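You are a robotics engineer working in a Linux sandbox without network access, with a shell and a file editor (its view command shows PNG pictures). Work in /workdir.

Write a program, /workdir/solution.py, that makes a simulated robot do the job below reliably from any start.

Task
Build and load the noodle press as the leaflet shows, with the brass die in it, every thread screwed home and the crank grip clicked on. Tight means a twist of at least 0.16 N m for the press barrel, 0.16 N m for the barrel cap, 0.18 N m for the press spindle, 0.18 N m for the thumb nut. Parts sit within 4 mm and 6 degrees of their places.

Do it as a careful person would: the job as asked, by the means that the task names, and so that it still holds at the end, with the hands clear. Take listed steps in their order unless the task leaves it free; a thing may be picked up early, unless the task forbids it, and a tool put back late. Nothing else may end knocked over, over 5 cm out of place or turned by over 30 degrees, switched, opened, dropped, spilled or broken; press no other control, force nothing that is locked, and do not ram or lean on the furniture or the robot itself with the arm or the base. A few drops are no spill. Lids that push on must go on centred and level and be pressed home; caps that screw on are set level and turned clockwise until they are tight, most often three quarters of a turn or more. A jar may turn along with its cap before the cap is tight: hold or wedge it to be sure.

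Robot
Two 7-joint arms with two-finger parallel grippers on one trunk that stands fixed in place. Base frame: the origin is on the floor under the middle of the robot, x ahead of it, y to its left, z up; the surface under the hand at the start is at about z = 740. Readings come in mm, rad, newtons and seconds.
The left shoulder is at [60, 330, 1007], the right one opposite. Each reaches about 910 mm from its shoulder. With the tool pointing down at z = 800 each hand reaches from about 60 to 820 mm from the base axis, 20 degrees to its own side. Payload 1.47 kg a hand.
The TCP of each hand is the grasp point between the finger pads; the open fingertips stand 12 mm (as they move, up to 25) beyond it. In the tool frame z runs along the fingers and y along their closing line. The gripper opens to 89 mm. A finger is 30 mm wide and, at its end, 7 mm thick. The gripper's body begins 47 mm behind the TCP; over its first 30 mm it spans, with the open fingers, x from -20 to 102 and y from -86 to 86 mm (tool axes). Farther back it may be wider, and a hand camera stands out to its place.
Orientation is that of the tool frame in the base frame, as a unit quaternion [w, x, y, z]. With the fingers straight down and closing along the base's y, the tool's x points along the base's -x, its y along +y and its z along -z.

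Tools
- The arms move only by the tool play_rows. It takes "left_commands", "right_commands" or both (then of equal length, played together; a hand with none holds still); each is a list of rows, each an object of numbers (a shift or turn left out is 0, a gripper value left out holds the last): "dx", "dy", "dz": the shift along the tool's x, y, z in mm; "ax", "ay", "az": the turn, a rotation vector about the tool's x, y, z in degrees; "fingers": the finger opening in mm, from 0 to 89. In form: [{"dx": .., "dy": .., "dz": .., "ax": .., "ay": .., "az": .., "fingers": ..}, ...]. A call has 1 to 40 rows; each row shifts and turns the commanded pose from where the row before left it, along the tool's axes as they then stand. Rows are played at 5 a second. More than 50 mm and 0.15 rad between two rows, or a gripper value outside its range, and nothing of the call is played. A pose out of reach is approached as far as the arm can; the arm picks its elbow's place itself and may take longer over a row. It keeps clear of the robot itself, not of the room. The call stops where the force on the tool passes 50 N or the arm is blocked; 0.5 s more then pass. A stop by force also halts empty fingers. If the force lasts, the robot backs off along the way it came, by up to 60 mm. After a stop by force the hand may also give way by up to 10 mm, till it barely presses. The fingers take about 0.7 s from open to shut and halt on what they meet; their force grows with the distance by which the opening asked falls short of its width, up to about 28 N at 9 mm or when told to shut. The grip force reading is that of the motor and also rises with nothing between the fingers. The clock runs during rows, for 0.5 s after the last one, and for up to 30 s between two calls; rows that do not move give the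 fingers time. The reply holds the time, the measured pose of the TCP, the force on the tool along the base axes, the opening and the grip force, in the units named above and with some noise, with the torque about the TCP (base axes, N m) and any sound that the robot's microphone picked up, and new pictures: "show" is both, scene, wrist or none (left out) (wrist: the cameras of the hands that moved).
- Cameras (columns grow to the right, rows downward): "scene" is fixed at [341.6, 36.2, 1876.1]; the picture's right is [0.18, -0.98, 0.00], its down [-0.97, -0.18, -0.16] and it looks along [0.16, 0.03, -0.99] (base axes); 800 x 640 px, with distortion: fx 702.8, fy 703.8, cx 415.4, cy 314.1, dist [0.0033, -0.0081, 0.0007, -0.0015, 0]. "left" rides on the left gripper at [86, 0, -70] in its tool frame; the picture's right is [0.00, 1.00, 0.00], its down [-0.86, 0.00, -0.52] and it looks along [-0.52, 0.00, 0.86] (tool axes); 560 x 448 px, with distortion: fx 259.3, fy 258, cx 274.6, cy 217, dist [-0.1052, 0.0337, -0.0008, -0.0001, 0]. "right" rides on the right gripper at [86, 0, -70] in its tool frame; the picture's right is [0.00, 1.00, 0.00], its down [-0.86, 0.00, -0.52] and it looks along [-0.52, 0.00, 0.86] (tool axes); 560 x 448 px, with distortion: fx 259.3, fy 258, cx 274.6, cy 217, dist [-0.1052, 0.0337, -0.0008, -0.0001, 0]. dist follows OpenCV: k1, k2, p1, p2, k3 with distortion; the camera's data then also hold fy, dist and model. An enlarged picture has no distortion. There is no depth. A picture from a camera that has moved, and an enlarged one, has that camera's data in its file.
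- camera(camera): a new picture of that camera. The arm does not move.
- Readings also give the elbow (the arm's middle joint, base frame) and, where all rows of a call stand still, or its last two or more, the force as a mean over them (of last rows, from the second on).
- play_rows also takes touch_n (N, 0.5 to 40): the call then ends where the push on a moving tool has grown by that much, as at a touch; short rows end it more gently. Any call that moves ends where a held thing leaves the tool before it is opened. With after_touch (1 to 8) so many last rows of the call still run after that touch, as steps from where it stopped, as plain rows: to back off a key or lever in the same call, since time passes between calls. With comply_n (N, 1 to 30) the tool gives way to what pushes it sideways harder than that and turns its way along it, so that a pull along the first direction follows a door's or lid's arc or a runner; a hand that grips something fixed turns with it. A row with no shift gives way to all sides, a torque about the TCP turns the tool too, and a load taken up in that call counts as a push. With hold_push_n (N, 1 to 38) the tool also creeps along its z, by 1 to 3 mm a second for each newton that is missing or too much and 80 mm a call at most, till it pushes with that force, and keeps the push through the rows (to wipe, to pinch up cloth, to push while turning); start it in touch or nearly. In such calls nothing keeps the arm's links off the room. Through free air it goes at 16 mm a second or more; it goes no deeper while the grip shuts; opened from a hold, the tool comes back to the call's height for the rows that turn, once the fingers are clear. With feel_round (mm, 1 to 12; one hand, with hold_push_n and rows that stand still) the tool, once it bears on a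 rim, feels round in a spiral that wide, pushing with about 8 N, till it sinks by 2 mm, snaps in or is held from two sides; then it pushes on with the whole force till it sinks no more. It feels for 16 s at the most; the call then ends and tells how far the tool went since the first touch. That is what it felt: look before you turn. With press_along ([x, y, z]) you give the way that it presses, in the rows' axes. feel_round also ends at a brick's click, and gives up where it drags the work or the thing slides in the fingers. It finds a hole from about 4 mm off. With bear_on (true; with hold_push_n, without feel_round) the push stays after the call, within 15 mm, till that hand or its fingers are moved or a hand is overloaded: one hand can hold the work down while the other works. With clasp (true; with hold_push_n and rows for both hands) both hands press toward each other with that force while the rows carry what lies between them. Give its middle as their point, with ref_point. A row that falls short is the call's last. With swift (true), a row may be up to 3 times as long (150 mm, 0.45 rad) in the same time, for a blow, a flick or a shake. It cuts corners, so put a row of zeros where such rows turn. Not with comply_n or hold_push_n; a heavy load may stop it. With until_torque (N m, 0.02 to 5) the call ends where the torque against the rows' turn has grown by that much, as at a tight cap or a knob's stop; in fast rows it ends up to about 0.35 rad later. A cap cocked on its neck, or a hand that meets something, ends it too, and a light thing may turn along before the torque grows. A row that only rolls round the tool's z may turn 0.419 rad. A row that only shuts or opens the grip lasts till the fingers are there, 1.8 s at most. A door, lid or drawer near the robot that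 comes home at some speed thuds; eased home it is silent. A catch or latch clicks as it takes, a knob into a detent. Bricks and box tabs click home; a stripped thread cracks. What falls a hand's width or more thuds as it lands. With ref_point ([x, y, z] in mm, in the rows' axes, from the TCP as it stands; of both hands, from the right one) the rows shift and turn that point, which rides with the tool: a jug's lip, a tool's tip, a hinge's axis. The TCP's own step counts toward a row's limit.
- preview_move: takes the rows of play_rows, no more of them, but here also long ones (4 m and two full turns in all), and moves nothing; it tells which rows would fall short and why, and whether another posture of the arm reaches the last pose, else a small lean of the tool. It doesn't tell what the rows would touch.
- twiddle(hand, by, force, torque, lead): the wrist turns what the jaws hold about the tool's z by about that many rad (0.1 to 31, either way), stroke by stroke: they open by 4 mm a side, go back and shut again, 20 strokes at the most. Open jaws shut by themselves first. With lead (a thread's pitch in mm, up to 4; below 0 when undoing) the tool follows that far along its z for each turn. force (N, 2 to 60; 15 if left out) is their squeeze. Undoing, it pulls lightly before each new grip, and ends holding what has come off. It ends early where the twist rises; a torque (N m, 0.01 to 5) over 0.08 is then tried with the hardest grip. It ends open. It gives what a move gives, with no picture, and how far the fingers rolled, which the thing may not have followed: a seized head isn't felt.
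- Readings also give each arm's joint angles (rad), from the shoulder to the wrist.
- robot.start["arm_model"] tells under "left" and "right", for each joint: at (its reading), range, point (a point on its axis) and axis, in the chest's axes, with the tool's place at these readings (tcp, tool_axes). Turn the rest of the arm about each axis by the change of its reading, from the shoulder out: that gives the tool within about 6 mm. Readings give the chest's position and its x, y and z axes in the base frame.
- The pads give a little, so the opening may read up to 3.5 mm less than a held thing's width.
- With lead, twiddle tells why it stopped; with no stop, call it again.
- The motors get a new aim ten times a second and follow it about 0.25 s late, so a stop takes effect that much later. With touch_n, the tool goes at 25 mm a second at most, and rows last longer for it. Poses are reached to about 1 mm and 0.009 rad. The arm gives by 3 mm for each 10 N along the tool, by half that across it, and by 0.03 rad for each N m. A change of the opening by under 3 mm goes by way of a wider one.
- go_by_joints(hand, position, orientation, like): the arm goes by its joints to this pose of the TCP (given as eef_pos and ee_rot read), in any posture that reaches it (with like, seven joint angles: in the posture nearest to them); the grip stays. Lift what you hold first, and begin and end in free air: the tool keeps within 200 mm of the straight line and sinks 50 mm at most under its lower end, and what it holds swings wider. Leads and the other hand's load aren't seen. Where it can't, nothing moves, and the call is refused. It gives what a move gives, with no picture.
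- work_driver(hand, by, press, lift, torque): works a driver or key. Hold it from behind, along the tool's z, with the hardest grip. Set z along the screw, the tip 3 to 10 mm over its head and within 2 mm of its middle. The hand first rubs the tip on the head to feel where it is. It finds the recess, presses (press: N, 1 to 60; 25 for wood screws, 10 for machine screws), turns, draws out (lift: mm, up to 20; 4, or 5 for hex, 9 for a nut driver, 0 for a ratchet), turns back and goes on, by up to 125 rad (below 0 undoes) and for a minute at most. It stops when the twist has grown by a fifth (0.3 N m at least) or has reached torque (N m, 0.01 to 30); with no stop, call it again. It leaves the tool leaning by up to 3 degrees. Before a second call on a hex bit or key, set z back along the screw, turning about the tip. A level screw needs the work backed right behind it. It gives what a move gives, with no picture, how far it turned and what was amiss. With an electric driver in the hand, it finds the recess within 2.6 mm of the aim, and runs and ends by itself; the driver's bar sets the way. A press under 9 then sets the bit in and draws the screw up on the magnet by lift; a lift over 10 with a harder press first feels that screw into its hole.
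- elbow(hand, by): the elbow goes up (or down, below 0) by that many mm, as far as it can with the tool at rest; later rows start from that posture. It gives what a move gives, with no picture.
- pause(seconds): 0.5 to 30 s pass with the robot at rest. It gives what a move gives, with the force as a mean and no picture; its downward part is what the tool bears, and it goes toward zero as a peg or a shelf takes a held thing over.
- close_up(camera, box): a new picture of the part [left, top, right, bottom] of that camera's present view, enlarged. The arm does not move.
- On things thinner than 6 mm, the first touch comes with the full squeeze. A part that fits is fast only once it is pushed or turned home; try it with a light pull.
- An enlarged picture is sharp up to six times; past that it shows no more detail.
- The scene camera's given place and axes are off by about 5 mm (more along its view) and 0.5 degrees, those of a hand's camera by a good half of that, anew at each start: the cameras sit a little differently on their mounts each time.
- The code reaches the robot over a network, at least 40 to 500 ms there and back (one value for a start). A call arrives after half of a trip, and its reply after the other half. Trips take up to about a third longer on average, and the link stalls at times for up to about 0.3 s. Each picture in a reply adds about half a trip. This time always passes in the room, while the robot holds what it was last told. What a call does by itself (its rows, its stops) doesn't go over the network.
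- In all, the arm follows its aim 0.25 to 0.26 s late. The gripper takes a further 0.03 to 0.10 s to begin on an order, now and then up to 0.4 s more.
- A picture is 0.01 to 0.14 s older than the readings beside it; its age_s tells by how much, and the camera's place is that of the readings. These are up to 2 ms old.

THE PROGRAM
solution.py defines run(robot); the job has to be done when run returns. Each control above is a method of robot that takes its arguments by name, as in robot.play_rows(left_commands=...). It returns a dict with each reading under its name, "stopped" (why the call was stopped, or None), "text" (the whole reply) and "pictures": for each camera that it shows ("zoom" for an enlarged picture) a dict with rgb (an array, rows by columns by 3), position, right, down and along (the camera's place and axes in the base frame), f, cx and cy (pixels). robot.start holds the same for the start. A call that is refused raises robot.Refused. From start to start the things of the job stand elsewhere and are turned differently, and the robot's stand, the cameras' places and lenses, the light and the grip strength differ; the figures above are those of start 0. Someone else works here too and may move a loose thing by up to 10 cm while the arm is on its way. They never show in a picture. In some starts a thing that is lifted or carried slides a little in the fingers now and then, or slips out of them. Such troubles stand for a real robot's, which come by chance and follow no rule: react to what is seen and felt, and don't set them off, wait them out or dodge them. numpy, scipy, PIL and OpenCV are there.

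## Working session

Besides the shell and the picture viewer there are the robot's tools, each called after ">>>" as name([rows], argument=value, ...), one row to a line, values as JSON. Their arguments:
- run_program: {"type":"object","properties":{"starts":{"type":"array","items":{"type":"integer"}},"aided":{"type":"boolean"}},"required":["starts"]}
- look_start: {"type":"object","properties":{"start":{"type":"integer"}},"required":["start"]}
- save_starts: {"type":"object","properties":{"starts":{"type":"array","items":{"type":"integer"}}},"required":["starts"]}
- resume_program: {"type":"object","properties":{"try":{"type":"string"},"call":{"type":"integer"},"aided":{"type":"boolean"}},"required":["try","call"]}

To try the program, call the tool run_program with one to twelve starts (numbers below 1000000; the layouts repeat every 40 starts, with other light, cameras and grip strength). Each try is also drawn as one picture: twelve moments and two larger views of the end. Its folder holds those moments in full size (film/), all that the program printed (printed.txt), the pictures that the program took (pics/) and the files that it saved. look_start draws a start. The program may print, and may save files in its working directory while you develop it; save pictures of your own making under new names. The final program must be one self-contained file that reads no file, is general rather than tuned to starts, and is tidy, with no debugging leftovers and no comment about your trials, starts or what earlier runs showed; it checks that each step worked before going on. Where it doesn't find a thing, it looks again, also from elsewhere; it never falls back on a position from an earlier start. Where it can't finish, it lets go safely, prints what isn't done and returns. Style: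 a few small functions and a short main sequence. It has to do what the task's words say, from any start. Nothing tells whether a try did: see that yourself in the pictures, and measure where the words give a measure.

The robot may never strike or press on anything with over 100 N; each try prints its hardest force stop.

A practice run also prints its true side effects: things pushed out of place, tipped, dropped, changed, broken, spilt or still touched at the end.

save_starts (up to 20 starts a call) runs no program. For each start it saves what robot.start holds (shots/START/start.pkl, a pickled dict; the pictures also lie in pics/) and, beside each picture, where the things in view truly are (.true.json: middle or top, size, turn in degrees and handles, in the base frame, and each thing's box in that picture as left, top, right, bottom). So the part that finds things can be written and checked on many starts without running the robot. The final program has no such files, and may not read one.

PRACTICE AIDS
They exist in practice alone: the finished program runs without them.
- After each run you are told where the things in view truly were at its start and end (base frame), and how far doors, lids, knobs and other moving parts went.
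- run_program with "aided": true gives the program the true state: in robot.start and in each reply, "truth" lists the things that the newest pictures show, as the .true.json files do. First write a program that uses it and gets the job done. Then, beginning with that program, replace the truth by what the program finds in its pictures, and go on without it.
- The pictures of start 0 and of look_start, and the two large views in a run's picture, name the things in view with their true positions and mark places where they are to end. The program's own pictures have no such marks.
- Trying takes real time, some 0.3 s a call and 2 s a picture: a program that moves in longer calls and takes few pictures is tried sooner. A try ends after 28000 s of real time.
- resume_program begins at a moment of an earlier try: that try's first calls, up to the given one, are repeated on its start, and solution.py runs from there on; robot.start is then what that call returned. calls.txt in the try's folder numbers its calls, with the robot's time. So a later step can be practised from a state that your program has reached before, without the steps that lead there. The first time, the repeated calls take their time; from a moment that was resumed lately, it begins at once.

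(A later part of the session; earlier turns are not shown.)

```bash
cd /workdir; cat src/c_vision.py
```

```text
# ---------------------------------------------------------------- seeing

def first(items):
    return items[0]


def best_of(matches, count):
    return sorted(matches, key=first, reverse=True)[:count]


def round_brush(radius):
    return cv2.getStructuringElement(cv2.MORPH_ELLIPSE, (2 * radius + 1,) * 2)


def table_colour(picture):
    rgb = picture["rgb"][::3, ::3].reshape(-1, 3) + 4.0
    return np.median(rgb[(rgb[:, 1] > np.maximum(rgb[:, 0], 40)) & (rgb[:, 1] > 1.1 * rgb[:, 2])], 0)


def sort_colours(rgb, table):
    """Masks by colour name, and the brightness; both are judged against the table's colour."""
    red, light, blue = np.moveaxis(np.log((np.maximum(rgb, 0) + 4) / table), -1, 0)
    red, blue = red - light, blue - light
    black = (light < -1.05) & (red < 0.4)
    grey = (red > -0.03) & (red < 0.28) & (red + blue > 0.12) & ~black
    brass = (blue < -0.5) & (red > 0.1) & (red < 0.3 - 0.12 * blue) & ~black
    scarlet = red > 0.7 - 0.15 * blue
    masks = dict(
        table=(abs(red) < 0.08) & (blue > -0.6) & (blue < 0.12) & ~grey & ~black,
        wood=(red > 0.35) & (blue < -0.2) & ~brass & ~scarlet,
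        beech=(red > 0.25) & (red < 0.58) & (blue < -0.15) & (light > -0.45) & ~brass,
        blue=(blue > 0.2) & (red < 0.05), green=(red < -0.25) & (blue < 0),
        grey=grey, black=black, steel=grey | black, brass=brass, red=scarlet)
    return masks, np.float32(np.nan_to_num(light))


def grain(image):
    """At each edge of an image, a unit vector with twice the edge's angle; elsewhere about zero."""
    across, down = (cv2.Sobel(np.float32(image), -1, *order, scale=1 / 8) for order in ((1, 0), (0, 1)))
    slope = np.nan_to_num(np.atleast_3d(across + 1j * down))
    vector = (slope ** 2).sum(-1) / ((abs(slope) ** 2).sum(-1) + 0.04 ** 2)
    return np.dstack([vector.real, vector.imag])


class View:
    """A picture with its camera's pose, which `mount` corrects; the shape `screen` hides a part of it."""

    def __init__(self, picture, mount=np.eye(4), screen=(), table=None):
        self.picture, self.screen = picture, screen
        self.table = table_colour(picture) if table is None else table
        self.given = frame(picture["position"])
        self.given[:3, :3] = np.transpose([picture[k] for k in ("right", "down", "along")])
        self.pose = self.given @ mount

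    def pixels(self, points):
        lens = self.picture
        local = apply(np.linalg.inv(self.pose), points)
        depth = np.maximum(local[..., 2], 0.5 * length(local[..., :2]) + 1e-6)
        x, y = local[..., 0] / depth, local[..., 1] / depth
        k1, k2, p1, p2, k3 = lens.get("dist", np.zeros(5))
        r2 = x * x + y * y
        scale = 1 + r2 * (k1 + r2 * (k2 + r2 * k3))
        u = x * scale + 2 * p1 * x * y + p2 * (r2 + 2 * x * x)
        v = y * scale + 2 * p2 * x * y + p1 * (r2 + 2 * y * y)
        return np.stack([lens["f"] * u + lens["cx"], lens.get("fy", lens["f"]) * v + lens["cy"]], -1)

    def colour_at(self, points):
        return np.median(cv2.remap(self.picture["rgb"], np.float32(self.pixels(points))[None], None, 0)[0], 0)

    def paint(self, shape, project=None, size=None):
        """A picture of the shape's piece numbers; -1 is the background."""
        canvas = np.full(size or self.picture["rgb"].shape[:2], -1, np.int16)
        distance = [length(points.mean(0) - self.pose[:3, 3]) for _, points in shape]
        for i in np.argsort(distance)[::-1]:
            corners = np.clip((project or self.pixels)(shape[i][1]), -3000, 3000)
            cv2.fillConvexPoly(canvas, cv2.convexHull(np.int32(corners * 16)), int(i), shift=4)
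        return canvas

    def cover(self, shape):
        return cv2.dilate(np.uint8(self.paint(shape) >= 0), round_brush(int(self.picture["f"] / 100))) > 0

    def covered(self):
        return self.cover(self.screen)

    def edges(self, shape):
        """Points on the pieces' visible outlines, their normals, and the colours inside and outside."""
        pieces, found = self.paint(shape), []
        for i, (_, corners) in enumerate(shape):
            hull = cv2.convexHull(np.float32(self.pixels(corners)), returnPoints=False)[:, 0]
            loop = corners[np.append(hull, hull[0])]
            run = np.append(0, np.cumsum(length(np.diff(self.pixels(loop), axis=0))))
            steps = np.linspace(0, run[-1], max(12, int(run[-1] / 4)), endpoint=False)
            points = np.transpose([np.interp(steps, run, axis) for axis in loop.T])
            spots = self.pixels(points)
            normals = (np.roll(spots, -1, 0) - np.roll(spots, 1, 0))[:, ::-1] * (1, -1)
            normals /= length(normals)[:, None] + 1e-9
            inside, outside = (map_coordinates(pieces, (spots + by * normals).T[::-1], order=0, cval=-1)
                               for by in (-1.5, 2.5))
            shown = (inside == i) & ~map_coordinates(self.covered, spots.T[::-1], order=0)
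            found.append([values[shown] for values in (points, normals, inside, outside)])
        points, normals, inside, outside = map(np.concatenate, zip(*found))
        names = np.array([colour for colour, _ in shape] + [""])
        return points, normals, names[inside], names[outside]

    def evidence(self, points, normals, inside, outside, offsets):
        """How clear an edge of the right colours lies at these offsets in pixels along each normal."""
        where = np.float32(self.pixels(points)[:, None] + offsets[:, None] * normals[:, None])
        smooth = cv2.GaussianBlur(np.float32(self.picture["rgb"]), (0, 0), 0.7)
        lines = cv2.remap(smooth, where, None, cv2.INTER_CUBIC, borderMode=cv2.BORDER_REPLICATE)
        slope = length(gaussian_filter1d(lines, 1.5, axis=1, order=1))
        peaks = (slope > np.roll(slope, 1, 1)) & (slope >= np.roll(slope, -1, 1))
        peaks = peaks * slope ** 2 / (slope ** 2 + 2.0 ** 2)
        for colour, mask in sort_colours(lines, self.table)[0].items():
            inner, outer = (inside == colour)[:, None], (outside == colour)[:, None]
            agrees = (np.roll(mask, 5, 1) == inner) & (np.roll(mask, -5, 1) == outer)
            peaks = np.where((inner | outer) & ~agrees, 0.4 * peaks, peaks)
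        return peaks


def refine(views, shape, pose, spans, pivot=None):
    """Fits the shape's outlines to the edges in the views: (share of them found, pose).

    `spans` tells how far it may shift along and turn about the axes of the frame `pivot`."""
    pivot = frame(pose[:3, 3]) if pivot is None else pivot
    free = np.diag(np.array(spans, float))[np.flatnonzero(spans)]
    count = min(41, int(5000 ** (1 / len(free))) | 1)
    trials = np.array(list(itertools.product(np.linspace(-1, 1, count), repeat=len(free))))
    scale = np.mean([view.picture["f"] / length(apply(pose, middle(shape)) - view.pose[:3, 3]) for view in views])

    def motion(amounts):
        return pivot @ twist(amounts @ free) @ np.linalg.inv(pivot)

    def slopes_in(view, points, normals, *_):
        shifts = [view.pixels(apply(motion(0.1 * unit), points)) - view.pixels(points) for unit in np.eye(len(free))]
        return 10 * (shifts * normals).sum(-1).T

    for coarse in (True, True, False):
        outlines = [(view, view.edges(moved(shape, pose))) for view in views]
        outlines = [(view, outline) for view, outline in outlines if len(outline[0]) >= 10]
        if not outlines:
            return 0.0, pose
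        slopes = np.vstack([slopes_in(view, *outline) for view, outline in outlines])
        reach = int(abs(slopes).sum(1).max() + scale + 5)
        offsets = np.arange(-2 * reach, 2 * reach + 1) / 2
        edges = np.vstack([view.evidence(*outline, offsets) for view, outline in outlines])
        amounts = np.zeros(len(free))
        if coarse:
            blurred = gaussian_filter1d(edges, max(2, 0.8 * scale, 2 * abs(slopes).max() / count), axis=1)
            cells = np.int32(2 * (trials @ slopes.T + reach) + 0.5)
            amounts = trials[blurred[np.arange(len(slopes)), cells].sum(1).argmax()]
        for width in np.maximum(0.8, scale * np.repeat([0.6, 0.4], 5)):
            pull = edges * np.exp(-0.5 * ((offsets - (slopes @ amounts)[:, None]) / width) ** 2)
            weights, aims = pull.max(1), pull @ offsets / (pull.sum(1) + 1e-9)
            stiffness = (slopes.T * weights) @ slopes + 10 * width ** 2 * np.eye(len(free))
            amounts = np.linalg.solve(stiffness, (slopes.T * weights) @ aims)
        pose = motion(amounts) @ pose
    return weights.mean(), pose


class Plan:
    """A view, less what `hidden` covers, redrawn as a map of the plane at a level and sorted into colours."""
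    AREA, CELL = np.array([[180, -690], [1080, 690]]), 1.5

    def __init__(self, view, hidden=(), level=TABLE):
        self.view, self.level = view, level
        cells = np.meshgrid(*[np.arange(*span, self.CELL) for span in self.AREA.T])
        where = np.float32(view.pixels(np.dstack([*cells, np.full_like(cells[0], level)])))
        rgb = np.where(view.cover([*view.screen, *hidden])[..., None], np.nan, np.float32(view.picture["rgb"]))
        rgb = cv2.remap(rgb, where, None, cv2.INTER_LINEAR, borderValue=(np.nan,) * 3)
        masks, light = sort_colours(rgb, view.table)
        layers = {name: np.uint8(mask) for name, mask in masks.items()}
        small, white = round_brush(2), masks["grey"] & (light > 0)
        inside = cv2.erode(cv2.morphologyEx(layers["grey"], cv2.MORPH_CLOSE, small), small)
        marked = cv2.dilate((cv2.morphologyEx(light, cv2.MORPH_BLACKHAT, small) > 0.16) & inside, round_brush(6))
        self.layers = layers | dict(
            slotted=marked & (white | inside), plain=white & (1 - marked), grain=grain(np.log(rgb + 25)),
            mirror=np.float32(0.6 * masks["table"] + masks["steel"]),
            ground=np.uint8(masks["table"] | masks["wood"] & ~masks["beech"] | masks["green"]),
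            hole=np.uint8(light < cv2.GaussianBlur(light, (0, 0), 6) - 0.15))

    def cells(self, points):
        """Where these points appear in the map."""
        eye = self.view.pose[:3, 3]
        rays = points - eye
        places = eye[:2] + rays[..., :2] * (eye[2] - self.level) / np.maximum(-rays[..., 2:], 20)
        return (places - self.AREA[0]) / self.CELL

    def scores(self, shape, margin):
        """How well the shape's colours and outlines match, up to 1, at each shift by up to `margin` cells."""
        outline = self.cells(points_of(shape))
        low = outline.min(0).astype(int) - 6
        size = outline.max(0).astype(int) + 7 - low
        if size.max() > 400:
            return np.zeros((2 * margin + 1,) * 2)
        pieces = self.view.paint(shape, lambda points: self.cells(points) - low, tuple(size[::-1]))
        body = np.uint8(pieces >= 0)
        border = cv2.dilate(body, round_brush(5)) - cv2.dilate(body, round_brush(1))
        masks = {}
        for i in np.unique(pieces)[1:]:
            masks[shape[i][0]] = masks.get(shape[i][0], False) | (pieces == i)

        def share(layer, mask):
            window = cv2.warpAffine(self.layers[layer], np.c_[np.eye(2), margin - low], tuple(size + 2 * margin))
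            return cv2.matchTemplate(window, mask.astype(window.dtype), cv2.TM_CCORR) / float((mask ** 2).sum())

        colours = np.average([share(*pair) for pair in masks.items()], 0, [mask.sum() ** 0.5 for mask in masks.values()])
        colours *= 0.3 + 0.7 * share("table" if "wood" in masks else "ground", border)
        return np.sqrt(np.maximum(colours, 0) * np.maximum(share("grain", grain(pieces)), 0))

    def slide(self, shape, pose, reach):
        """Slides the shape by up to `reach` to where it matches best: (score, pose)."""
        eye = self.view.pose[2, 3]
        gain = (eye - self.level) / max(eye - apply(pose, middle(shape))[2], 20) / self.CELL
        margin = int(reach * gain)
        _, best, _, cell = cv2.minMaxLoc(self.scores(moved(shape, pose), margin))
        return best, frame((*(np.array(cell) - margin) / gain, 0)) @ pose

    def search(self, shape, rests, tile=90):
        """The best matches of a shape on the table; `rests` are its possible poses at x = y = 0."""
        window, centre = (int(1.5 * tile / self.CELL),) * 2, middle(shape)
        main = next(colour for colour, _ in shape if colour != "mirror")
        likely = np.minimum(cv2.blur(np.float32(self.layers[main]), window) / 0.006,
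                            cv2.blur(np.float32(self.layers["ground"]), window) / 0.25)
        found = []
        for spot in itertools.product(*[np.arange(low + tile / 2, high, tile) for low, high in self.AREA.T]):
            poses = [frame((*spot, 0)) @ rest for rest in rests]
            if map_coordinates(likely, self.cells(apply(poses[0], centre))[::-1, None], order=0)[0] > 1:
                found += best_of([self.slide(shape, pose, 0.6 * tile) for pose in poses], 1)
        for turn in (8, 3) if len(rests) > 1 else (0,):
            found = [max((self.slide(shape, turned(pose, centre, yaw=by), 12) for by in {-turn, 0, turn}), key=first)
                     for _, pose in best_of(found, 8)]
        return found

    def blocked(self, known):
        """The cells where something large, other than the known shape, hides the table."""
        table = self.layers["table"] | (self.view.paint(known, self.cells, self.layers["table"].shape) >= 0)
        other = 1 - cv2.morphologyEx(table, cv2.MORPH_OPEN, round_brush(6))
        large = cv2.morphologyEx(other, cv2.MORPH_OPEN, np.ones((53, 53), np.uint8))
        for _ in range(30):
            large = cv2.dilate(large, None) & other
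        return large


def triangulate(plans, shape, pose, reach):
    """Shifts the shape by up to `reach` each way to where it matches all plans best: (score, pose)."""
    shifts = reach * np.mgrid[-1:1:21j, -1:1:21j, -1:1:21j].reshape(3, -1).T
    place, total = apply(pose, middle(shape)), 0
    for plan in plans:
        moves = plan.cells(place + shifts) - plan.cells(place)
        margin = int(abs(moves).max()) + 1
        total += map_coordinates(plan.scores(moved(shape, pose), margin), (moves + margin).T[::-1], order=1)
    return total.max() / len(plans), frame(shifts[total.argmax()]) @ pose


def locate(views, shape, starts):
    """Finds a shape's place and attitude in views from several sides, from rough poses: (quality, pose)."""
    centre = middle(shape)
    plans = [Plan(view, level=apply(starts[0], centre)[2]) for view in views]
    found = [triangulate(plans, shape, pose, 30) for pose in starts]
    for step, count in ((20, 5), (20, 5), (10, 4), (10, 4), (5, 3), (5, 3)):
        turns = [{}] + [{axis: by} for axis in ("yaw", "pitch", "roll") for by in (-step, step)]
        found = [max((triangulate(plans, shape, turned(pose, centre, **turn), 10) for turn in turns), key=first)
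                 for _, pose in best_of(found, count)]
    fits = []
    for score, pose in found:
        quality, pose = refine(views, shape, pose, (2, 2, 2, 4, 4, 4), frame(apply(pose, centre)))
        fits.append((np.sqrt(score * quality), pose))
    return max(fits, key=first)
```

```bash
cd /workdir; cat src/d_arm.py src/e_plan.py
```

```text
# ---------------------------------------------------------------- the arms
# A stance is the vector (x, y, z, yaw, tilt, lean) of a tool. With all angles 0 its fingers point
# down and its camera lies toward +x; tilt turns it about the closing line and lifts the camera.

def tools(stances):
    """The tool poses of one or many stances."""
    flat = np.reshape(stances, (-1, 6))
    poses = np.tile(np.eye(4), (len(flat), 1, 1))
    poses[:, :3, :3] = Rotation.from_euler("ZYX", flat[:, 3:] * (1, -1, 1) + (0, 0, 180), degrees=True).as_matrix()
    poses[:, :3, 3] = flat[:, :3]
    return poses.reshape(*np.shape(stances)[:-1], 4, 4)


def stance_of(tool):
    yaw, pitch, roll = Rotation.from_matrix(tool[:3, :3]).as_euler("ZYX", degrees=True)
    return np.append(tool[:3, 3], (yaw, -pitch, wrap(roll - 180)))


def holding(point, place, angles):
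    """The stance with these angles that brings a point of the tool to a place."""
    return np.append(place - apply(tools((0, 0, 0, *angles)), point), angles)


def raised(stance, height):
    return stance + (0, 0, height, 0, 0, 0)


def between(start, goal, step, turn=7.0):
    """Evenly spaced stances from just after `start` up to `goal`."""
    way = goal - start
    count = int(max(length(way[:3]) / step, length(way[3:]) / turn)) + 1
    return np.linspace(start, goal, count + 1)[1:]


def row(start, goal, share=1.0):
    """The row that leads from one tool pose to another, or that share of it."""
    step = np.linalg.inv(start) @ goal
    amounts = np.append(step[:3, 3], Rotation.from_matrix(step[:3, :3]).as_rotvec(degrees=True))
    return dict(zip(("dx", "dy", "dz", "ax", "ay", "az"), (share * amounts).tolist()))


def fingertip(opening):
    """How far the fingertips stand beyond the TCP."""
    return np.sqrt(55 ** 2 - (opening / 2 - 9) ** 2) - 29.7


def hand_shape(opening):
    """Blocks that enclose the hand, in the tool's frame."""
    tip, inner = fingertip(opening), opening / 2
    shape = (block("hand", (-29, 29), (-54, 54), (-44, -75)) + block("hand", (-40, 40), (-54, 54), (-75, -150))
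             + block("hand", (-64, -35), (-22, 22), (-77, -125)) + block("hand", (40, 114), (-22, 22), (-64, -140))
             + block("hand", (-48, 48), (-48, 48), (-150, -290)))
    for side in (-1, 1):
        shape += block("hand", (-15, 15), (side * inner, side * (inner + 7)), (tip, tip - 14))
        shape += block("hand", (-15, 15), (side * inner, side * (inner + 13)), (tip - 14, tip - 40))
        links = [(inner, tip - 40), (0, -50), (inner + 16, tip - 38), (min(inner + 60, 95), tip - 78)]
        shape += [("hand", np.array([(x, side * y, z) for x in (-18, 18) for y, z in links]))]
    return shape


@functools.cache
def hand_points(opening):
    """Points that cover the hand's surface."""
    found = []
    for _, corners in hand_shape(opening):
        box = corners.reshape(2, 2, 2, 3)
        counts = [int(length(np.diff(box, axis=i)).max() / gap) + 2 for i, gap in enumerate((11, 11, 22))]
        grid = zoom(box, (*np.divide(counts, 2), 1), order=1)
        skin = np.ones(counts, bool)
        skin[1:-1, 1:-1, 1:-1] = False
        found.append(grid[skin])
    return np.vstack(found)


class Arm:
    def __init__(self, robot, side):
        start = robot.start
        self.robot, self.side, self.sign = robot, side, 1 if side == "left" else -1
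        self.shoulder = np.add(start["chest position"], start["arm_model"][side]["point"][0])
        self.parking = np.array([180, 470 * self.sign, 1150, 120 * self.sign, 0, 0], float)
        self.mount = np.eye(4)      # the correction of its camera's pose
        self.stand = None           # the stand's pose as this arm measures it
        self.load = None            # its hold on a part
        self.note(start, anew=True)
        self.whole = View(start["pictures"][side])
        self.camera = np.linalg.inv(self.tool) @ self.whole.given

    def note(self, reply, anew=False):
        """Takes in the readings; `anew` if the commanded pose has become the measured one."""
        self.opening, self.elbow = reply[self.side + "_opening"], reply[self.side + "_elbow"]
        self.joints = np.degrees(reply[self.side + "_joint angles"])
        self.tool = frame(reply[self.side + "_eef_pos"])
        self.tool[:3, :3] = Rotation.from_quat(np.roll(reply[self.side + "_ee_rot"], -1)).as_matrix()
        if anew:
            self.stance = stance_of(self.tool)
            wrist = self.bearing(self.stance) + self.sign * self.joints[6]
            self.stance[3] = wrist + wrap(self.stance[3] - wrist)

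    def bearing(self, places):
        return heading((places[..., :3] - self.shoulder).T)

    def unwound(self, stance):
        """The same stance with its yaw in the wrist's range."""
        bearing = self.bearing(stance)
        return np.array([*stance[:3], bearing + wrap(stance[3] - bearing), *stance[4:]])

    def wrists(self, stances):
        """The two centres of the wrist: on the tool's axis, and at the end of the forearm."""
        poses = tools(stances)
        along = poses[:, :3, 2]
        outer = poses[:, :3, 3] - 247 * along
        across = np.cross(along, np.cross(outer - self.shoulder, along))
        return outer, outer - 76 * across / length(across)[:, None]

    def strain(self, stances):
        """How near these stances come to the arm's limits; over 1 is out of reach."""
        outer, inner = self.wrists(stances)
        span = length(inner - self.shoulder)
        roll = np.arccos(np.clip(((outer - inner) * tools(stances)[:, :3, 0]).sum(1) / 76, -1, 1))
        wound = np.maximum(np.degrees(roll), abs(stances[:, 3] - self.bearing(stances)))
        column = np.maximum(stances[:, :3] - self.shoulder, (-np.inf, -np.inf, 0))
        return max(span.max() / 641, 230 / span.min(), 210 / length(column).min(), wound.max() / 150)

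    def body(self, stances, opening, load=NOTHING):
        """Points on the hand, its load and the forearm's underside, at all these stances."""
        poses = tools(stances)
        hand = np.vstack([hand_points(round(opening)), load]) @ poses[:, :3, :3].mT + poses[:, None, :3, 3]
        outer, inner = self.wrists(stances)
        span = length(inner - self.shoulder)[:, None]
        ahead = (inner - self.shoulder) / span
        aside = np.cross(UP, ahead) / length(ahead[:, :2])[:, None]
        foot = (span ** 2 + 297 ** 2 - 351 ** 2) / (2 * span)
        elbow = self.shoulder + foot * ahead + np.sqrt(np.maximum(297 ** 2 - foot ** 2, 0)) * np.cross(ahead, aside)
        spine = np.vstack([np.linspace(elbow, inner, 16), np.linspace(inner, outer, 4)]) - 60 * UP
        forearm = spine + np.linspace(-80, 80, 9)[:, None, None, None] * aside
        return np.vstack([hand.reshape(-1, 3), forearm.reshape(-1, 3)])

    def play(self, rows, **options):
        """Plays rows; tells whether a touch that was asked for ended them."""
        reply = self.robot.play_rows(**{self.side + "_commands": rows}, **options)
        self.note(reply)
        why = "out of reach" if "out of reach" in reply["text"] else reply["stopped"]
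        if why or "hold_push_n" in options:
            self.note(self.robot.play_rows(**{self.side + "_commands": [{}]}), anew=True)
        if self.load and self.opening < self.load.width - 5:
            hold, self.load = self.load, None
            for _ in range(3):      # the robot halts the next calls too, until the fingers are open
                self.note(self.robot.play_rows(**{self.side + "_commands": [{"fingers": hold.width + 5}]}), anew=True)
            raise Trouble(f"the {hold.name} slipped out of the fingers")
        if why and (not options or "reach" in why or "left the tool" in why):
            raise Trouble(f"the {self.side} arm was stopped: {why}")
        return bool(why)

    def move(self, *goals, step=40.0, **options):
        """Goes through the stances in straight legs; tells whether a touch ended it."""
        path = [self.stance]
        for goal in goals:
            path += [*between(path[-1], goal, step), goal]
        poses = tools(np.array(path))
        rows = [row(a, b) for a, b in zip(poses, poses[1:])]
        for start in range(0, len(rows), 40):
            if self.play(rows[start:start + 40], **options):
                return True
        self.stance = path[-1]
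        return False

    def unfold(self):
        """Parks in the posture, elbow up, in which the arm can swing across the whole table."""
        place, turn = [300, 330 * self.sign, 1150], Rotation.from_matrix(tools(np.zeros(6))[:3, :3])
        self.note(self.robot.go_by_joints(hand=self.side, position=place, orientation=np.roll(turn.as_quat(), 1).tolist(),
                                          like=[0, -0.7, 0, 2.1, 0, 1.6, 0]), anew=True)
        self.move(self.parking)

    def lift_elbow(self):
        """Brings the elbow back up if it has swivelled aside, which in time would wind the arm up."""
        if abs(self.joints[2]) > 17:
            self.note(self.robot.elbow(hand=self.side, by=150))

    def rise(self, height):
        """Goes straight up to a height, as far as the arm reaches."""
        way = between(self.stance, raised(self.stance, max(height - self.stance[2], 0)), 20)
        self.move([self.stance, *(stance for stance in way if self.strain(stance[None]) < 1)][-1], step=15)

    def settle(self, goal, point=(0, 0, 0), tolerance=0.4, step=10.0):
        """Goes to a stance nearby and corrects until this point of the tool is in its place."""
        self.move(goal, step=step)
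        for _ in range(6):
            miss = apply(tools(goal), point) - apply(self.tool, point)
            if length(miss * (1, 1, 0.5)) < tolerance:
                break
            self.play([row(self.tool, tools(goal), 0.7), {}])

    def fingers(self, opening):
        self.play([{"fingers": float(min(opening, 89))}])

    def view(self, around=None, screen=()):
        """A new picture of the hand's camera: whole, or enlarged about some points."""
        if around is None:
            picture = self.robot.camera(camera=self.side)["pictures"][self.side]
        else:
            self.whole.pose = self.tool @ self.camera @ self.mount
            spots, limit = self.whole.pixels(around), np.array(self.whole.picture["rgb"].shape[1::-1])
            size = limit * np.clip((np.ptp(spots, axis=0) / limit).max() + 0.1, 0.2, 1)
            corner = np.clip((spots.min(0) + spots.max(0) - size) / 2, 0, limit - size)
            box = [int(value) for value in (*corner, *(corner + size))]
            picture = self.robot.close_up(camera=self.side, box=box)["pictures"]["zoom"]
        shape = hand_shape(self.opening)
        return View(picture, self.mount, [*moved(shape[:1] + shape[5:], self.tool), *screen], self.whole.table)

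    def shape(self):
        """Pieces that enclose the whole arm."""
        joints = [self.shoulder, self.elbow, apply(self.tool, (0, 0, -250))]
        rings = [ring(90, z, x, y) for x, y, z in joints]
        return moved(hand_shape(self.opening), self.tool) + [("arm", np.vstack(rings[i:i + 2])) for i in (0, 1)]


# ---------------------------------------------------------------- finding room

TRAVEL_GAP = 16                 # the room kept on the way
GAPS = (12, 8, 5, 2)            # the room that is tried for beside the hand at work
SLACK = 12                      # by how much the fingers are opened wider than a part


class Relief:
    """A height map of a shape and of `walls`, which are heights in the cells of a Plan."""
    CORNER, SIZE, CELL = np.array([0, -900]), (900, 620), 2.0

    def __init__(self, shape, walls, target=()):
        onto = np.c_[np.eye(2) * Plan.CELL, Plan.AREA[0] - self.CORNER] / self.CELL
        heights = np.maximum(self.drawn(shape), cv2.warpAffine(walls, onto, self.SIZE[::-1], flags=cv2.INTER_NEAREST))
        own = self.drawn(target)
        self.maps = {gap: np.maximum(cv2.dilate(heights, round_brush(round(gap / self.CELL))), own) for gap in GAPS}
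        brush = round_brush(round(TRAVEL_GAP / self.CELL))
        self.maps[TRAVEL_GAP] = cv2.dilate(heights, brush) + TRAVEL_GAP

    @classmethod
    def drawn(cls, shape):
        heights = np.full(cls.SIZE, TABLE, np.float32)
        for _, points in sorted(shape, key=lambda piece: piece[1][:, 2].max()):
            hull = cv2.convexHull(np.int32(np.round((points[:, :2] - cls.CORNER) / cls.CELL)))
            cv2.fillConvexPoly(heights, hull, float(points[:, 2].max()))
        return heights

    @classmethod
    def read(cls, heights, points):
        columns, rows = np.int32((points[:, :2] - cls.CORNER) / cls.CELL + 0.5).T
        return heights[np.clip(rows, 0, cls.SIZE[0] - 1), np.clip(columns, 0, cls.SIZE[1] - 1)]

    def clear(self, points, gap=TRAVEL_GAP):
        return bool((points[:, 2] > self.read(self.maps[gap], points)).all())


@dataclass
class Approach:
    """A stance at work, the stance above it from which the arm may travel, and how poor they are."""
    cost: float
    arm: Arm
    stance: np.ndarray
    hover: np.ndarray


def cost(option):
    return option.cost


def approach(arm, relief, stance, openings, least, load=NOTHING):
    """Rates going straight down to a stance, from at least `least` above it; None if it can't be done."""
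    stance = arm.unwound(stance)
    if abs(stance[4]) > 66 or abs(stance[5]) > 35 or arm.strain(np.array([stance, raised(stance, least)])) > 1:
        return None
    if not relief.clear(arm.body(stance[None], min(openings)), GAPS[-1]):
        return None
    hovers = (raised(stance, least + extra) for extra in (0, 20, 40, 70, 100, 140, 190))
    hover = next((h for h in hovers if relief.clear(arm.body(h[None], max(openings), load))), None)
    if hover is None or arm.strain(hover[None]) > 1:
        return None
    points = arm.body(between(hover, stance, 25), max(openings))
    gap = next((gap for gap in GAPS if relief.clear(points, gap)), None)
    if gap is None:
        return None
    return Approach(60 / gap + 0.4 * abs(stance[4]) + 1.5 * abs(stance[5]) + 0.03 * (hover[2] - stance[2])
                    + 0.03 * abs(stance[3] - arm.bearing(stance)) + 40 * max(0, arm.strain(hover[None]) - 0.9),
                    arm, stance, hover)


def route(arm, relief, goal, opening, load=NOTHING, start=None):
    """The shortest chain of straight legs to the goal that is free and in reach; None if there is none."""
    start = arm.stance if start is None else start
    stops = [start, goal]
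    for end, height, inward in itertools.product((start, goal), (0, 50, 120, 200, 300), (0, 0.25)):
        stop = raised(end, height)
        stop[:2] += inward * (arm.shoulder[:2] - end[:2])
        stops.append(stop)
    for bearing, distance, z in itertools.product((-40, -10, 25), (380, 500), (950, 1120)):
        place = apply(frame(arm.shoulder, bearing * arm.sign), (distance, 0, 0))
        stops.append(np.array([*place[:2], z, *(start[3:] + goal[3:]) / 2]))

    def effort(a, b):
        return max(length((stops[a] - stops[b])[:3]), 4 * length((stops[a] - stops[b])[3:])) + 60 * (a != b)

    def free(a, b):
        way = between(stops[a], stops[b], 22)
        if a == 0 and not length((stops[b] - start)[[0, 1, 3, 4, 5]]):
            way = way[-1:]      # straight up is always a way out
        return arm.strain(way) <= max(1, arm.strain(start[None])) and all(
            relief.clear(arm.body(part, opening, load)) for part in np.array_split(way, len(way) // 8 + 1))

    queue, reached = [(0.0, 0.0, [0])], set()
    while queue:
        _, spent, path = heapq.heappop(queue)
        if path[-1] in reached or len(path) > 1 and not free(*path[-2:]):
            continue
        if path[-1] == 1:
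            return [stops[i] for i in path[1:]]
        reached.add(path[-1])
        for i in set(range(len(stops))) - reached:
            total = spent + effort(path[-1], i)
            heapq.heappush(queue, (total + effort(i, 1), total, path + [i]))
    return None
```

```bash
cd /workdir; cat src/f_bench.py src/g_grasp.py
```

```text
# ---------------------------------------------------------------- knowing the table

FAR = 740                       # the leaflet and the starch stand beyond this x
ALL_ROUND = range(0, 360, 15)
SURE = {"stand": 0.5, "rack": 0.55, CRANK: 0.55, BARREL: 0.62}      # scores that need no second look


def rests(name, fallen=False):
    """The ways in which a thing stands on the table, or may lie there after a fall, as poses at x = y = 0."""
    turns = [(yaw, 0) for yaw in {"stand": (-8, 0, 8), "rack": ALL_ROUND, CRANK: ALL_ROUND}.get(name, (0,))]
    if fallen:
        rolls = {CRANK: (100, -100), BARREL: (95,), PISTON: (90, 128), CAP: (90, 148)}.get(name, (90,))
        turns += [(0, 180), *itertools.product(ALL_ROUND, rolls)]
    return [resting(SHAPES[name], frame(yaw=yaw, roll=roll), (0, 0, TABLE)) for yaw, roll in turns]


def tidied(name, pose):
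    """A measured pose in its plain form: exactly upright if it is nearly so, else tipped about its own y."""
    centre = middle(SHAPES[name])
    axis = pose[:3, 2] * (-1 if name in REVERSIBLE and slant(pose) > 90 else 1)
    tipped = np.degrees(np.arccos(np.clip(axis[2], -1, 1)))
    if name == CRANK and tipped > 3:
        return pose
    turn = frame(apply(pose, centre), heading(pose[:3, 0] if name == CRANK else axis), tipped * (tipped > 3))
    pose = turn @ frame(-centre)
    if tipped <= 3 and abs(pose[2, 3] - TABLE) < 2.5:
        pose[2, 3] = TABLE
    return pose


def footprint(name, pose):
    return cv2.convexHull(np.float32(apply(pose, points_of(SHAPES[name]))[:, :2]))


def collide(one, other):
    """Whether two footprints share much of their room."""
    return cv2.intersectConvexConvex(one, other)[0] > 0.3 * min(cv2.contourArea(one), cv2.contourArea(other))


class Bench:
    """The arms, and where everything on the table is."""

    def __init__(self, robot):
        self.robot, self.arms = robot, [Arm(robot, side) for side in ("left", "right")]
        self.poses = {}
        self.offset = np.zeros(3)   # the correction of the fixed camera's place
        self.fitted = []            # the parts that are in their places
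        self.racked = set(IN_RACK)  # the parts that still stand in the rack
        self.busy = None            # the part that is being handled
        self.turned = 0.0           # by how many rad it has been screwed
        x, y = np.meshgrid(*[np.arange(*span, Plan.CELL) for span in Plan.AREA.T])
        self.tall = np.uint8(x > FAR)               # where something tall may stand
        self.slopes = np.where(y > -200, 2.2, 100)  # the leaflet, on the left, leans back

    def shape(self, names):
        return [piece for name in names if name in self.poses for piece in moved(SHAPES[name], self.poses[name])]

    def looks(self, name):
        """A thing's shape, with what stands in it."""
        inside = [moved(SHAPES[part], IN_RACK[part]) for part in self.racked if name == "rack"]
        return SHAPES[name] + [piece for shape in inside for piece in shape if piece[1][:, 2].max() > 30]

    def relief(self, target=None):
        """The height map of the table, in which a hand may come close to the target, or reach into the bowl."""
        tall = cv2.dilate(self.tall, round_brush(5))
        tall = np.float32(tall * np.minimum(TABLE + self.slopes * Plan.CELL * np.cumsum(tall, axis=1), 1020))
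        walls = moved(WALLS, self.poses.get("stand", np.eye(4)))
        return Relief(self.shape(set(self.poses) - {target}) + walls, tall, self.shape({target} - {BOWL}))

    def nearest(self, place):
        return min(self.arms, key=lambda arm: length(arm.shoulder - place))

    def travel(self, arm, goal):
        """Takes an arm to a stance by a free way, with the other arm parked."""
        for other in self.arms:
            if other is not arm:
                self.park(other)
        way = route(arm, self.relief(), arm.unwound(goal), arm.opening, arm.load.points() if arm.load else NOTHING)
        if way is None:
            raise Trouble(f"the {arm.side} arm has no free way")
        arm.lift_elbow()
        arm.move(*way)
        arm.lift_elbow()

    def park(self, arm):
        if length(arm.stance - arm.parking) > 10:
            arm.rise(TABLE + 200)
            self.travel(arm, arm.parking)

    def face(self, arm, place, point, turn):
        """Brings a point of the tool to a place; the hand stays farther off, or leans over, as much as it must."""
        relief, bearing = self.relief(), arm.bearing(place)
        for back, lean in sorted(itertools.product(range(0, 300, 20), range(0, 45, 4)), key=lambda by: by[0] + 6 * by[1]):
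            tool = tools(holding(np.add(point, back * UP), np.zeros(3), (turn, 0, 0)))
            stance = arm.unwound(stance_of(frame(place, bearing, -lean) @ tool))
            if arm.strain(stance[None]) < 0.96 and relief.clear(arm.body(stance[None], arm.opening)):
                self.travel(arm, stance)
                return arm.play([{}])
        raise Trouble(f"the {arm.side} hand can't get a view")

    def overviews(self):
        """Views of the table: first the fixed camera's, then those of the hands from several sides."""
        for arm in self.arms:
            self.park(arm)
        picture = self.robot.camera(camera="scene")["pictures"]["scene"]
        view = View(picture, screen=[piece for arm in self.arms for piece in arm.shape()])
        view.pose[:3, 3] += self.offset
        yield view
        for x, y, z, yaw in ((180, 470, 1150, 120), (470, 380, 1130, -125), (480, 200, 1150, 0)):
            for arm in self.arms:
                self.travel(arm, np.array([x, y * arm.sign, z, yaw * arm.sign, 0, 0]))
                yield arm.view()

    def survey(self, wanted):
        """Finds these things, which stand on the table, from as many views as it takes."""
        fixed = {name: pose for name, pose in self.poses.items() if name not in {*wanted, *self.racked}}
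        sightings = []
        for view in self.overviews():
            plan = Plan(view, self.shape(self.fitted))
            for name in wanted:
                sightings += [(score, name, pose) for score, pose in plan.search(self.looks(name), rests(name))]
            poses, doubt = dict(fixed), False
            for score, name, pose in sorted(sightings, key=first, reverse=True):
                taken = any(collide(footprint(name, pose), footprint(*thing)) for thing in poses.items())
                if score > 0.45 and name not in poses and not taken:
                    poses[name], doubt = pose, doubt or score < SURE.get(name, 0.65)
            self.learn(poses)
            self.tall &= plan.blocked(self.shape(self.poses))
            if set(wanted) <= set(poses) and not doubt:
                return
        if not set(wanted) <= set(self.poses):
            raise Trouble("not found: " + ", ".join(set(wanted) - set(self.poses)))

    def learn(self, poses):
        self.poses.update(poses)
        if "rack" in poses:
            self.poses.update({name: poses["rack"] @ IN_RACK[name] for name in self.racked})

    def standing(self):
        """The loose things that stand on the table."""
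        return [name for name, pose in self.poses.items() if abs(pose[2, 3] - TABLE) < 0.5 and slant(pose) < 1]

    def update(self, view):
        """Corrects the places of the loose things that a view shows well."""
        plan = Plan(view)
        matches = {name: plan.slide(self.looks(name), self.poses[name], 22) for name in self.standing()}
        self.learn({name: pose for name, (score, pose) in matches.items() if score > SURE.get(name, 0.65) - 0.1})

    def is_open(self, place):
        """Whether a place is on the table, and not where the leaflet or the starch is."""
        x, y, _ = place - self.poses["stand"][:3, 3]
        cell = (place[:2] - Plan.AREA[0]) / Plan.CELL
        return x > -305 and abs(y) < 605 and not map_coordinates(self.tall, cell[::-1, None], order=0, cval=1)[0]

    def perch(self, view, shape, pose):
        """Moves a sighting on the table along its line of sight, onto what it would lie on."""
        place = apply(pose, middle(shape))
        ray = view.pose[:3, 3] - place
        shifts = np.arange(340, -1, -4)[:, None] * ray / ray[2]
        below = Relief.read(Relief.drawn(self.shape(self.poses)), place + shifts)
        return frame(shifts[np.argmax(below >= TABLE + shifts[:, 2])]) @ pose

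    def inspect(self, name, pose):
        """Looks at a part that is roughly at this pose from three sides: (quality, pose)."""
        shape, views = SHAPES[name], []
        place = apply(pose, middle(shape))
        arm, reach = self.nearest(place), length(points_of(shape) - middle(shape)).max() + 25
        arm.fingers(89)
        for turn in (-105, 0, 105):
            self.face(arm, place, (-30, 0, 150), turn)
            views.append(arm.view(ring(reach, *place[[2, 0, 1]])))
        others = [frame(place - apply(rest, middle(shape))) @ rest for rest in rests(name, fallen=True)]
        return locate(views, shape, [pose] + others)

    def sightings(self, name, guesses):
        """Rough poses at which a part may lie: those on the open table, the guesses, those on other things."""
        shape, known = SHAPES[name], [piece for piece in self.shape(self.poses) if piece[0] != "wood"]
        for view in self.overviews():
            for hidden in (known, ()):
                matches = best_of(Plan(view, hidden).search(shape, rests(name, fallen=True)), 8)
                yield from [self.perch(view, shape, pose) for score, pose in matches
                            if score > 0.45 and self.is_open(apply(pose, middle(shape)))][:4]
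                yield from guesses

    def find(self, name, guesses):
        """Searches for a part that may lie anywhere and anyhow, and returns its pose."""
        shape, centre, tried = SHAPES[name], middle(SHAPES[name]), []
        twins = [points.mean(0) for colour, points in self.shape(self.poses) if colour in dict(shape)]
        for pose in self.sightings(name, guesses):
            if all(length(apply(pose, centre) - place) > 25 for place in tried):
                tried.append(apply(pose, centre))
                quality, pose = self.inspect(name, pose)
                if quality > 0.42 and all(length(apply(pose, centre) - place) > 5 for place in twins):
                    return tidied(name, pose)
        raise Trouble(f"the {name} is nowhere to be seen")

    def calibrate(self, arm):
        """Works out the hand camera's true pose and the stand's from several views of the stand's screws."""
        stand, sightings = self.poses["stand"], []
        for turn, *point in ((-125, -30, 70, 230), (-60, -20, -70, 170), (0, -40, 0, 230), (60, -20, 70, 170),
                             (125, -30, -70, 230)):
            self.face(arm, stand[:3, 3], point, turn)
            view = arm.view()
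            plan = Plan(view)
            _, board = plan.slide(SHAPES["stand"], stand, 25)
            for screw in SCREWS:
                score, rough = plan.slide(screw, board, 12)
                quality, pose = refine([view], screw, rough, (2, 2, 0, 0, 0, 0))
                if score > 0.2 and quality > 0.5:
                    sightings.append((view, middle(screw), view.pixels(apply(pose, middle(screw)))))

        def misses(guess):
            found = [guess[:6] * np.repeat([0.02, 0.2], 3)]
            for view, point, pixel in sightings:
                view.pose, place = view.given @ twist(guess[:6]), apply(stand @ frame((*guess[6:8], 0), guess[8]), point)
                found.append((view.pixels(place) - pixel) * length(place - view.pose[:3, 3]) / view.picture["f"])
            return np.concatenate(found)

        fit = least_squares(misses, np.zeros(9), loss="soft_l1", f_scale=0.3)
        if len(sightings) < 9 or np.median(abs(fit.fun)) > 0.5:
            raise Trouble(f"the {arm.side} camera did not see the stand well")
        arm.mount = twist(fit.x[:6])
        arm.stand = stand @ frame((*fit.x[6:8], 0), fit.x[8])
        shift = (arm.stand - stand)[:3, 3]
        self.offset += shift
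        self.poses = {name: frame(shift) @ pose for name, pose in self.poses.items()} | {"stand": arm.stand}


# ---------------------------------------------------------------- choosing grasps

ENTRY = frame((-105, 0, 16))    # from here the bowl is carried in under the bridge


@dataclass
class Hold:
    """A way to hold a part: its pose in the tool's frame, its width between the fingers, and how poor it is."""
    name: str
    pose: np.ndarray
    width: float
    cost: float = 0.0

    def points(self):
        return apply(self.pose, points_of(SHAPES[self.name])[::4])

    def stance(self, pose):
        """The stance that has the part at this pose."""
        return stance_of(pose @ np.linalg.inv(self.pose))


def hold_at(name, width, point, place, angles, poorness=0.0):
    """The hold that has a point of the tool at a place on the upright part."""
    return Hold(name, np.linalg.inv(tools(holding(point, place, angles))), width, poorness)


def pinches(name, place, width, yaws, poorness=0.0):
    """Holds from above on a round piece of a part, with the fingertips down to `place`."""
    for tilt, yaw in itertools.product((0, 15, -15, 30, 45), yaws):
        back = np.clip(0.3 * tilt, -8, 8)
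        rise = (15 - abs(back)) * np.sin(np.radians(abs(tilt)))
        yield hold_at(name, width, (-back, 0, fingertip(width)), place + rise * UP, (yaw, tilt, 0), poorness)


def holds(name, makeshift=False):
    """The ways to hold a part for fitting it; with `makeshift` also those that will do for moving it."""
    step, yaws = STEPS[name], (0, 180) if name == CRANK else (0,)
    if name == BOWL:
        return [hold_at(name, step.width, (0, 0, 1), (-51.5, 0, 46), angles) for angles in ((-90, 0, 13), (90, 0, -13))]
    found = list(pinches(name, step.bite * UP, step.width, yaws))
    if makeshift:
        found += pinches(name, (step.bite + 3.5) * UP, step.width, yaws, poorness=15)
        width, waist = WAISTS.get(name, (step.width, middle(SHAPES[name])))
        if name == CRANK:
            yaws = range(0, 360, 30)
            found += pinches(name, PIN[:3, 3] + 6 * UP, width, yaws, poorness=10)
        for tilt, yaw, depth in itertools.product((*range(-135, -20, 15), *range(60, 170, 15)), yaws, (7, 2)):
            found.append(hold_at(name, width, (0, 0, fingertip(width) - depth), waist, (yaw, tilt, 0), 20 - depth))
    return found


def alike(name, pose):
    """The poses of a part that can't be told from this one."""
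    ends = [pose]
    if name in REVERSIBLE and slant(pose) > 45:
        ends.append(pose @ frame(2 * middle(SHAPES[name]), roll=180))
    return [end @ frame(yaw=turn) for end in ends for turn in ((0,) if name == CRANK else ALL_ROUND)]


def landings(hold, spot):
    """The poses in which a held part can be set down at a spot: upright, or as nearly as the hand can turn it."""
    tilt = np.degrees(np.arctan2(hold.pose[0, 2], -hold.pose[2, 2]))
    for left in {round(tilt - np.clip(tilt, -45, most)) for most in (45, 62)}:
        tipped = twist((0, 0, 0, *(-left * hold.pose[1, :3])))
        yield from (resting(SHAPES[hold.name], frame(yaw=yaw) @ tipped, spot) for yaw in ALL_ROUND)


def best_approach(arm, relief, hold, poses, lift=0.0):
    """The best approach that has a held part at one of these poses.

    It starts at least `lift` above, and with the fingertips well over the part's top."""
    openings, load, options = (hold.width + 4, hold.width + SLACK), hold.points(), []
    tips = list(itertools.product((-15, 15), (-15, 15), [fingertip(hold.width)]))
    for pose in poses:
        tool = pose @ np.linalg.inv(hold.pose)
        least = max(lift, apply(tool, load)[:, 2].max() + 19 - apply(tool, tips)[:, 2].min())
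        option = approach(arm, relief, stance_of(tool), openings, least, load) if tool[2, 2] < -0.4 else None
        if option:
            option.cost += slant(pose)
            options.append(option)
    return min(options, key=cost, default=None)


def seat(bench, arm, name, height):
    """A part's pose over its place, with its foot at a height over the board."""
    if name == GRIP:
        return frame((*(bench.poses[CRANK] @ PIN)[:2, 3], BOARD + height))
    return arm.stand @ frame((0, STEPS[name].aside, height), -90 if name == CRANK else 0)


def place_approach(bench, arm, relief, hold, spot=None):
    """The approach to a part's place on the press, or else to a spot on the table."""
    step = STEPS[hold.name]
    if spot is not None:
        return best_approach(arm, relief, hold, landings(hold, spot))
    if hold.name == BOWL:
        entry = arm.stand @ ENTRY
        free = relief.clear(apply(entry, np.vstack([ring(radius, 0) for radius in (10, 25, 40)])), GAPS[0])
        return best_approach(arm, relief, hold, [entry]) if free else None
    poses = alike(hold.name, seat(bench, arm, hold.name, step.rest + 2))
    return best_approach(arm, relief, hold, poses, step.rim - step.rest + 15)


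def choose(bench, name, spot=None):
    """The best (approach, hold) for taking a part such that it can then be put down; None if there is none."""
    relief, pose, options = bench.relief(name), bench.poses[name], []
    if slant(pose) > 1 and spot is None and name != SPINDLE:
        return None
    for hold, arm in itertools.product(holds(name, spot is not None or slant(pose) > 1), bench.arms):
        pick = best_approach(arm, relief, hold, alike(name, pose))
        place = pick and place_approach(bench, arm, relief, hold, spot)
        if place:
            options.append((hold.cost + pick.cost + place.cost, pick, hold))
    return min(options, key=first)[1:] if options else None


def spare_spots(bench, name):
    """Free spots on the table for a part, the roomiest and handiest first."""
    taken = bench.shape(set(bench.poses) - {name})
    if BOWL not in bench.fitted:
        taken += moved(block("", (-280, 0), (-70, 70), (0, 1)), bench.poses["stand"])
    room = Relief.CELL * cv2.distanceTransform(np.uint8(Relief.drawn(taken) == TABLE), cv2.DIST_L2, 5)
    spots = np.array(list(itertools.product(range(280, 660, 30), range(-450, 451, 30), [TABLE])))
    spare = Relief.read(room, spots) - length((points_of(SHAPES[name]) - middle(SHAPES[name]))[:, :2]).max()
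    order = np.argsort(0.1 * np.hypot(spots[:, 0] - 380, spots[:, 1]) - np.minimum(spare, 70))
    return spots[order][spare[order] > 15][:40:4]


def in_the_way(bench, name):
    """The parts that must be set aside so that this one can be fitted in its turn; it may be itself."""
    order, future = list(STEPS), copy.copy(bench)
    future.poses = dict(bench.poses)
    for done in order[:order.index(name)]:
        if done not in bench.fitted:
            future.poses[done] = seat(future, bench.arms[0], done, STEPS[done].seat)
    poses = future.poses

    def works(without):
        future.poses = {thing: poses[thing] for thing in poses if thing not in without}
        return choose(future, name) is not None

    others = set(order[order.index(name) + 1:]) - {SPINDLE}
    if works(()):
        return []
    if not works(others):
        return [name]
    for other in sorted(others):
        if works(others - {other}):
            others.remove(other)
    return sorted(others)
```

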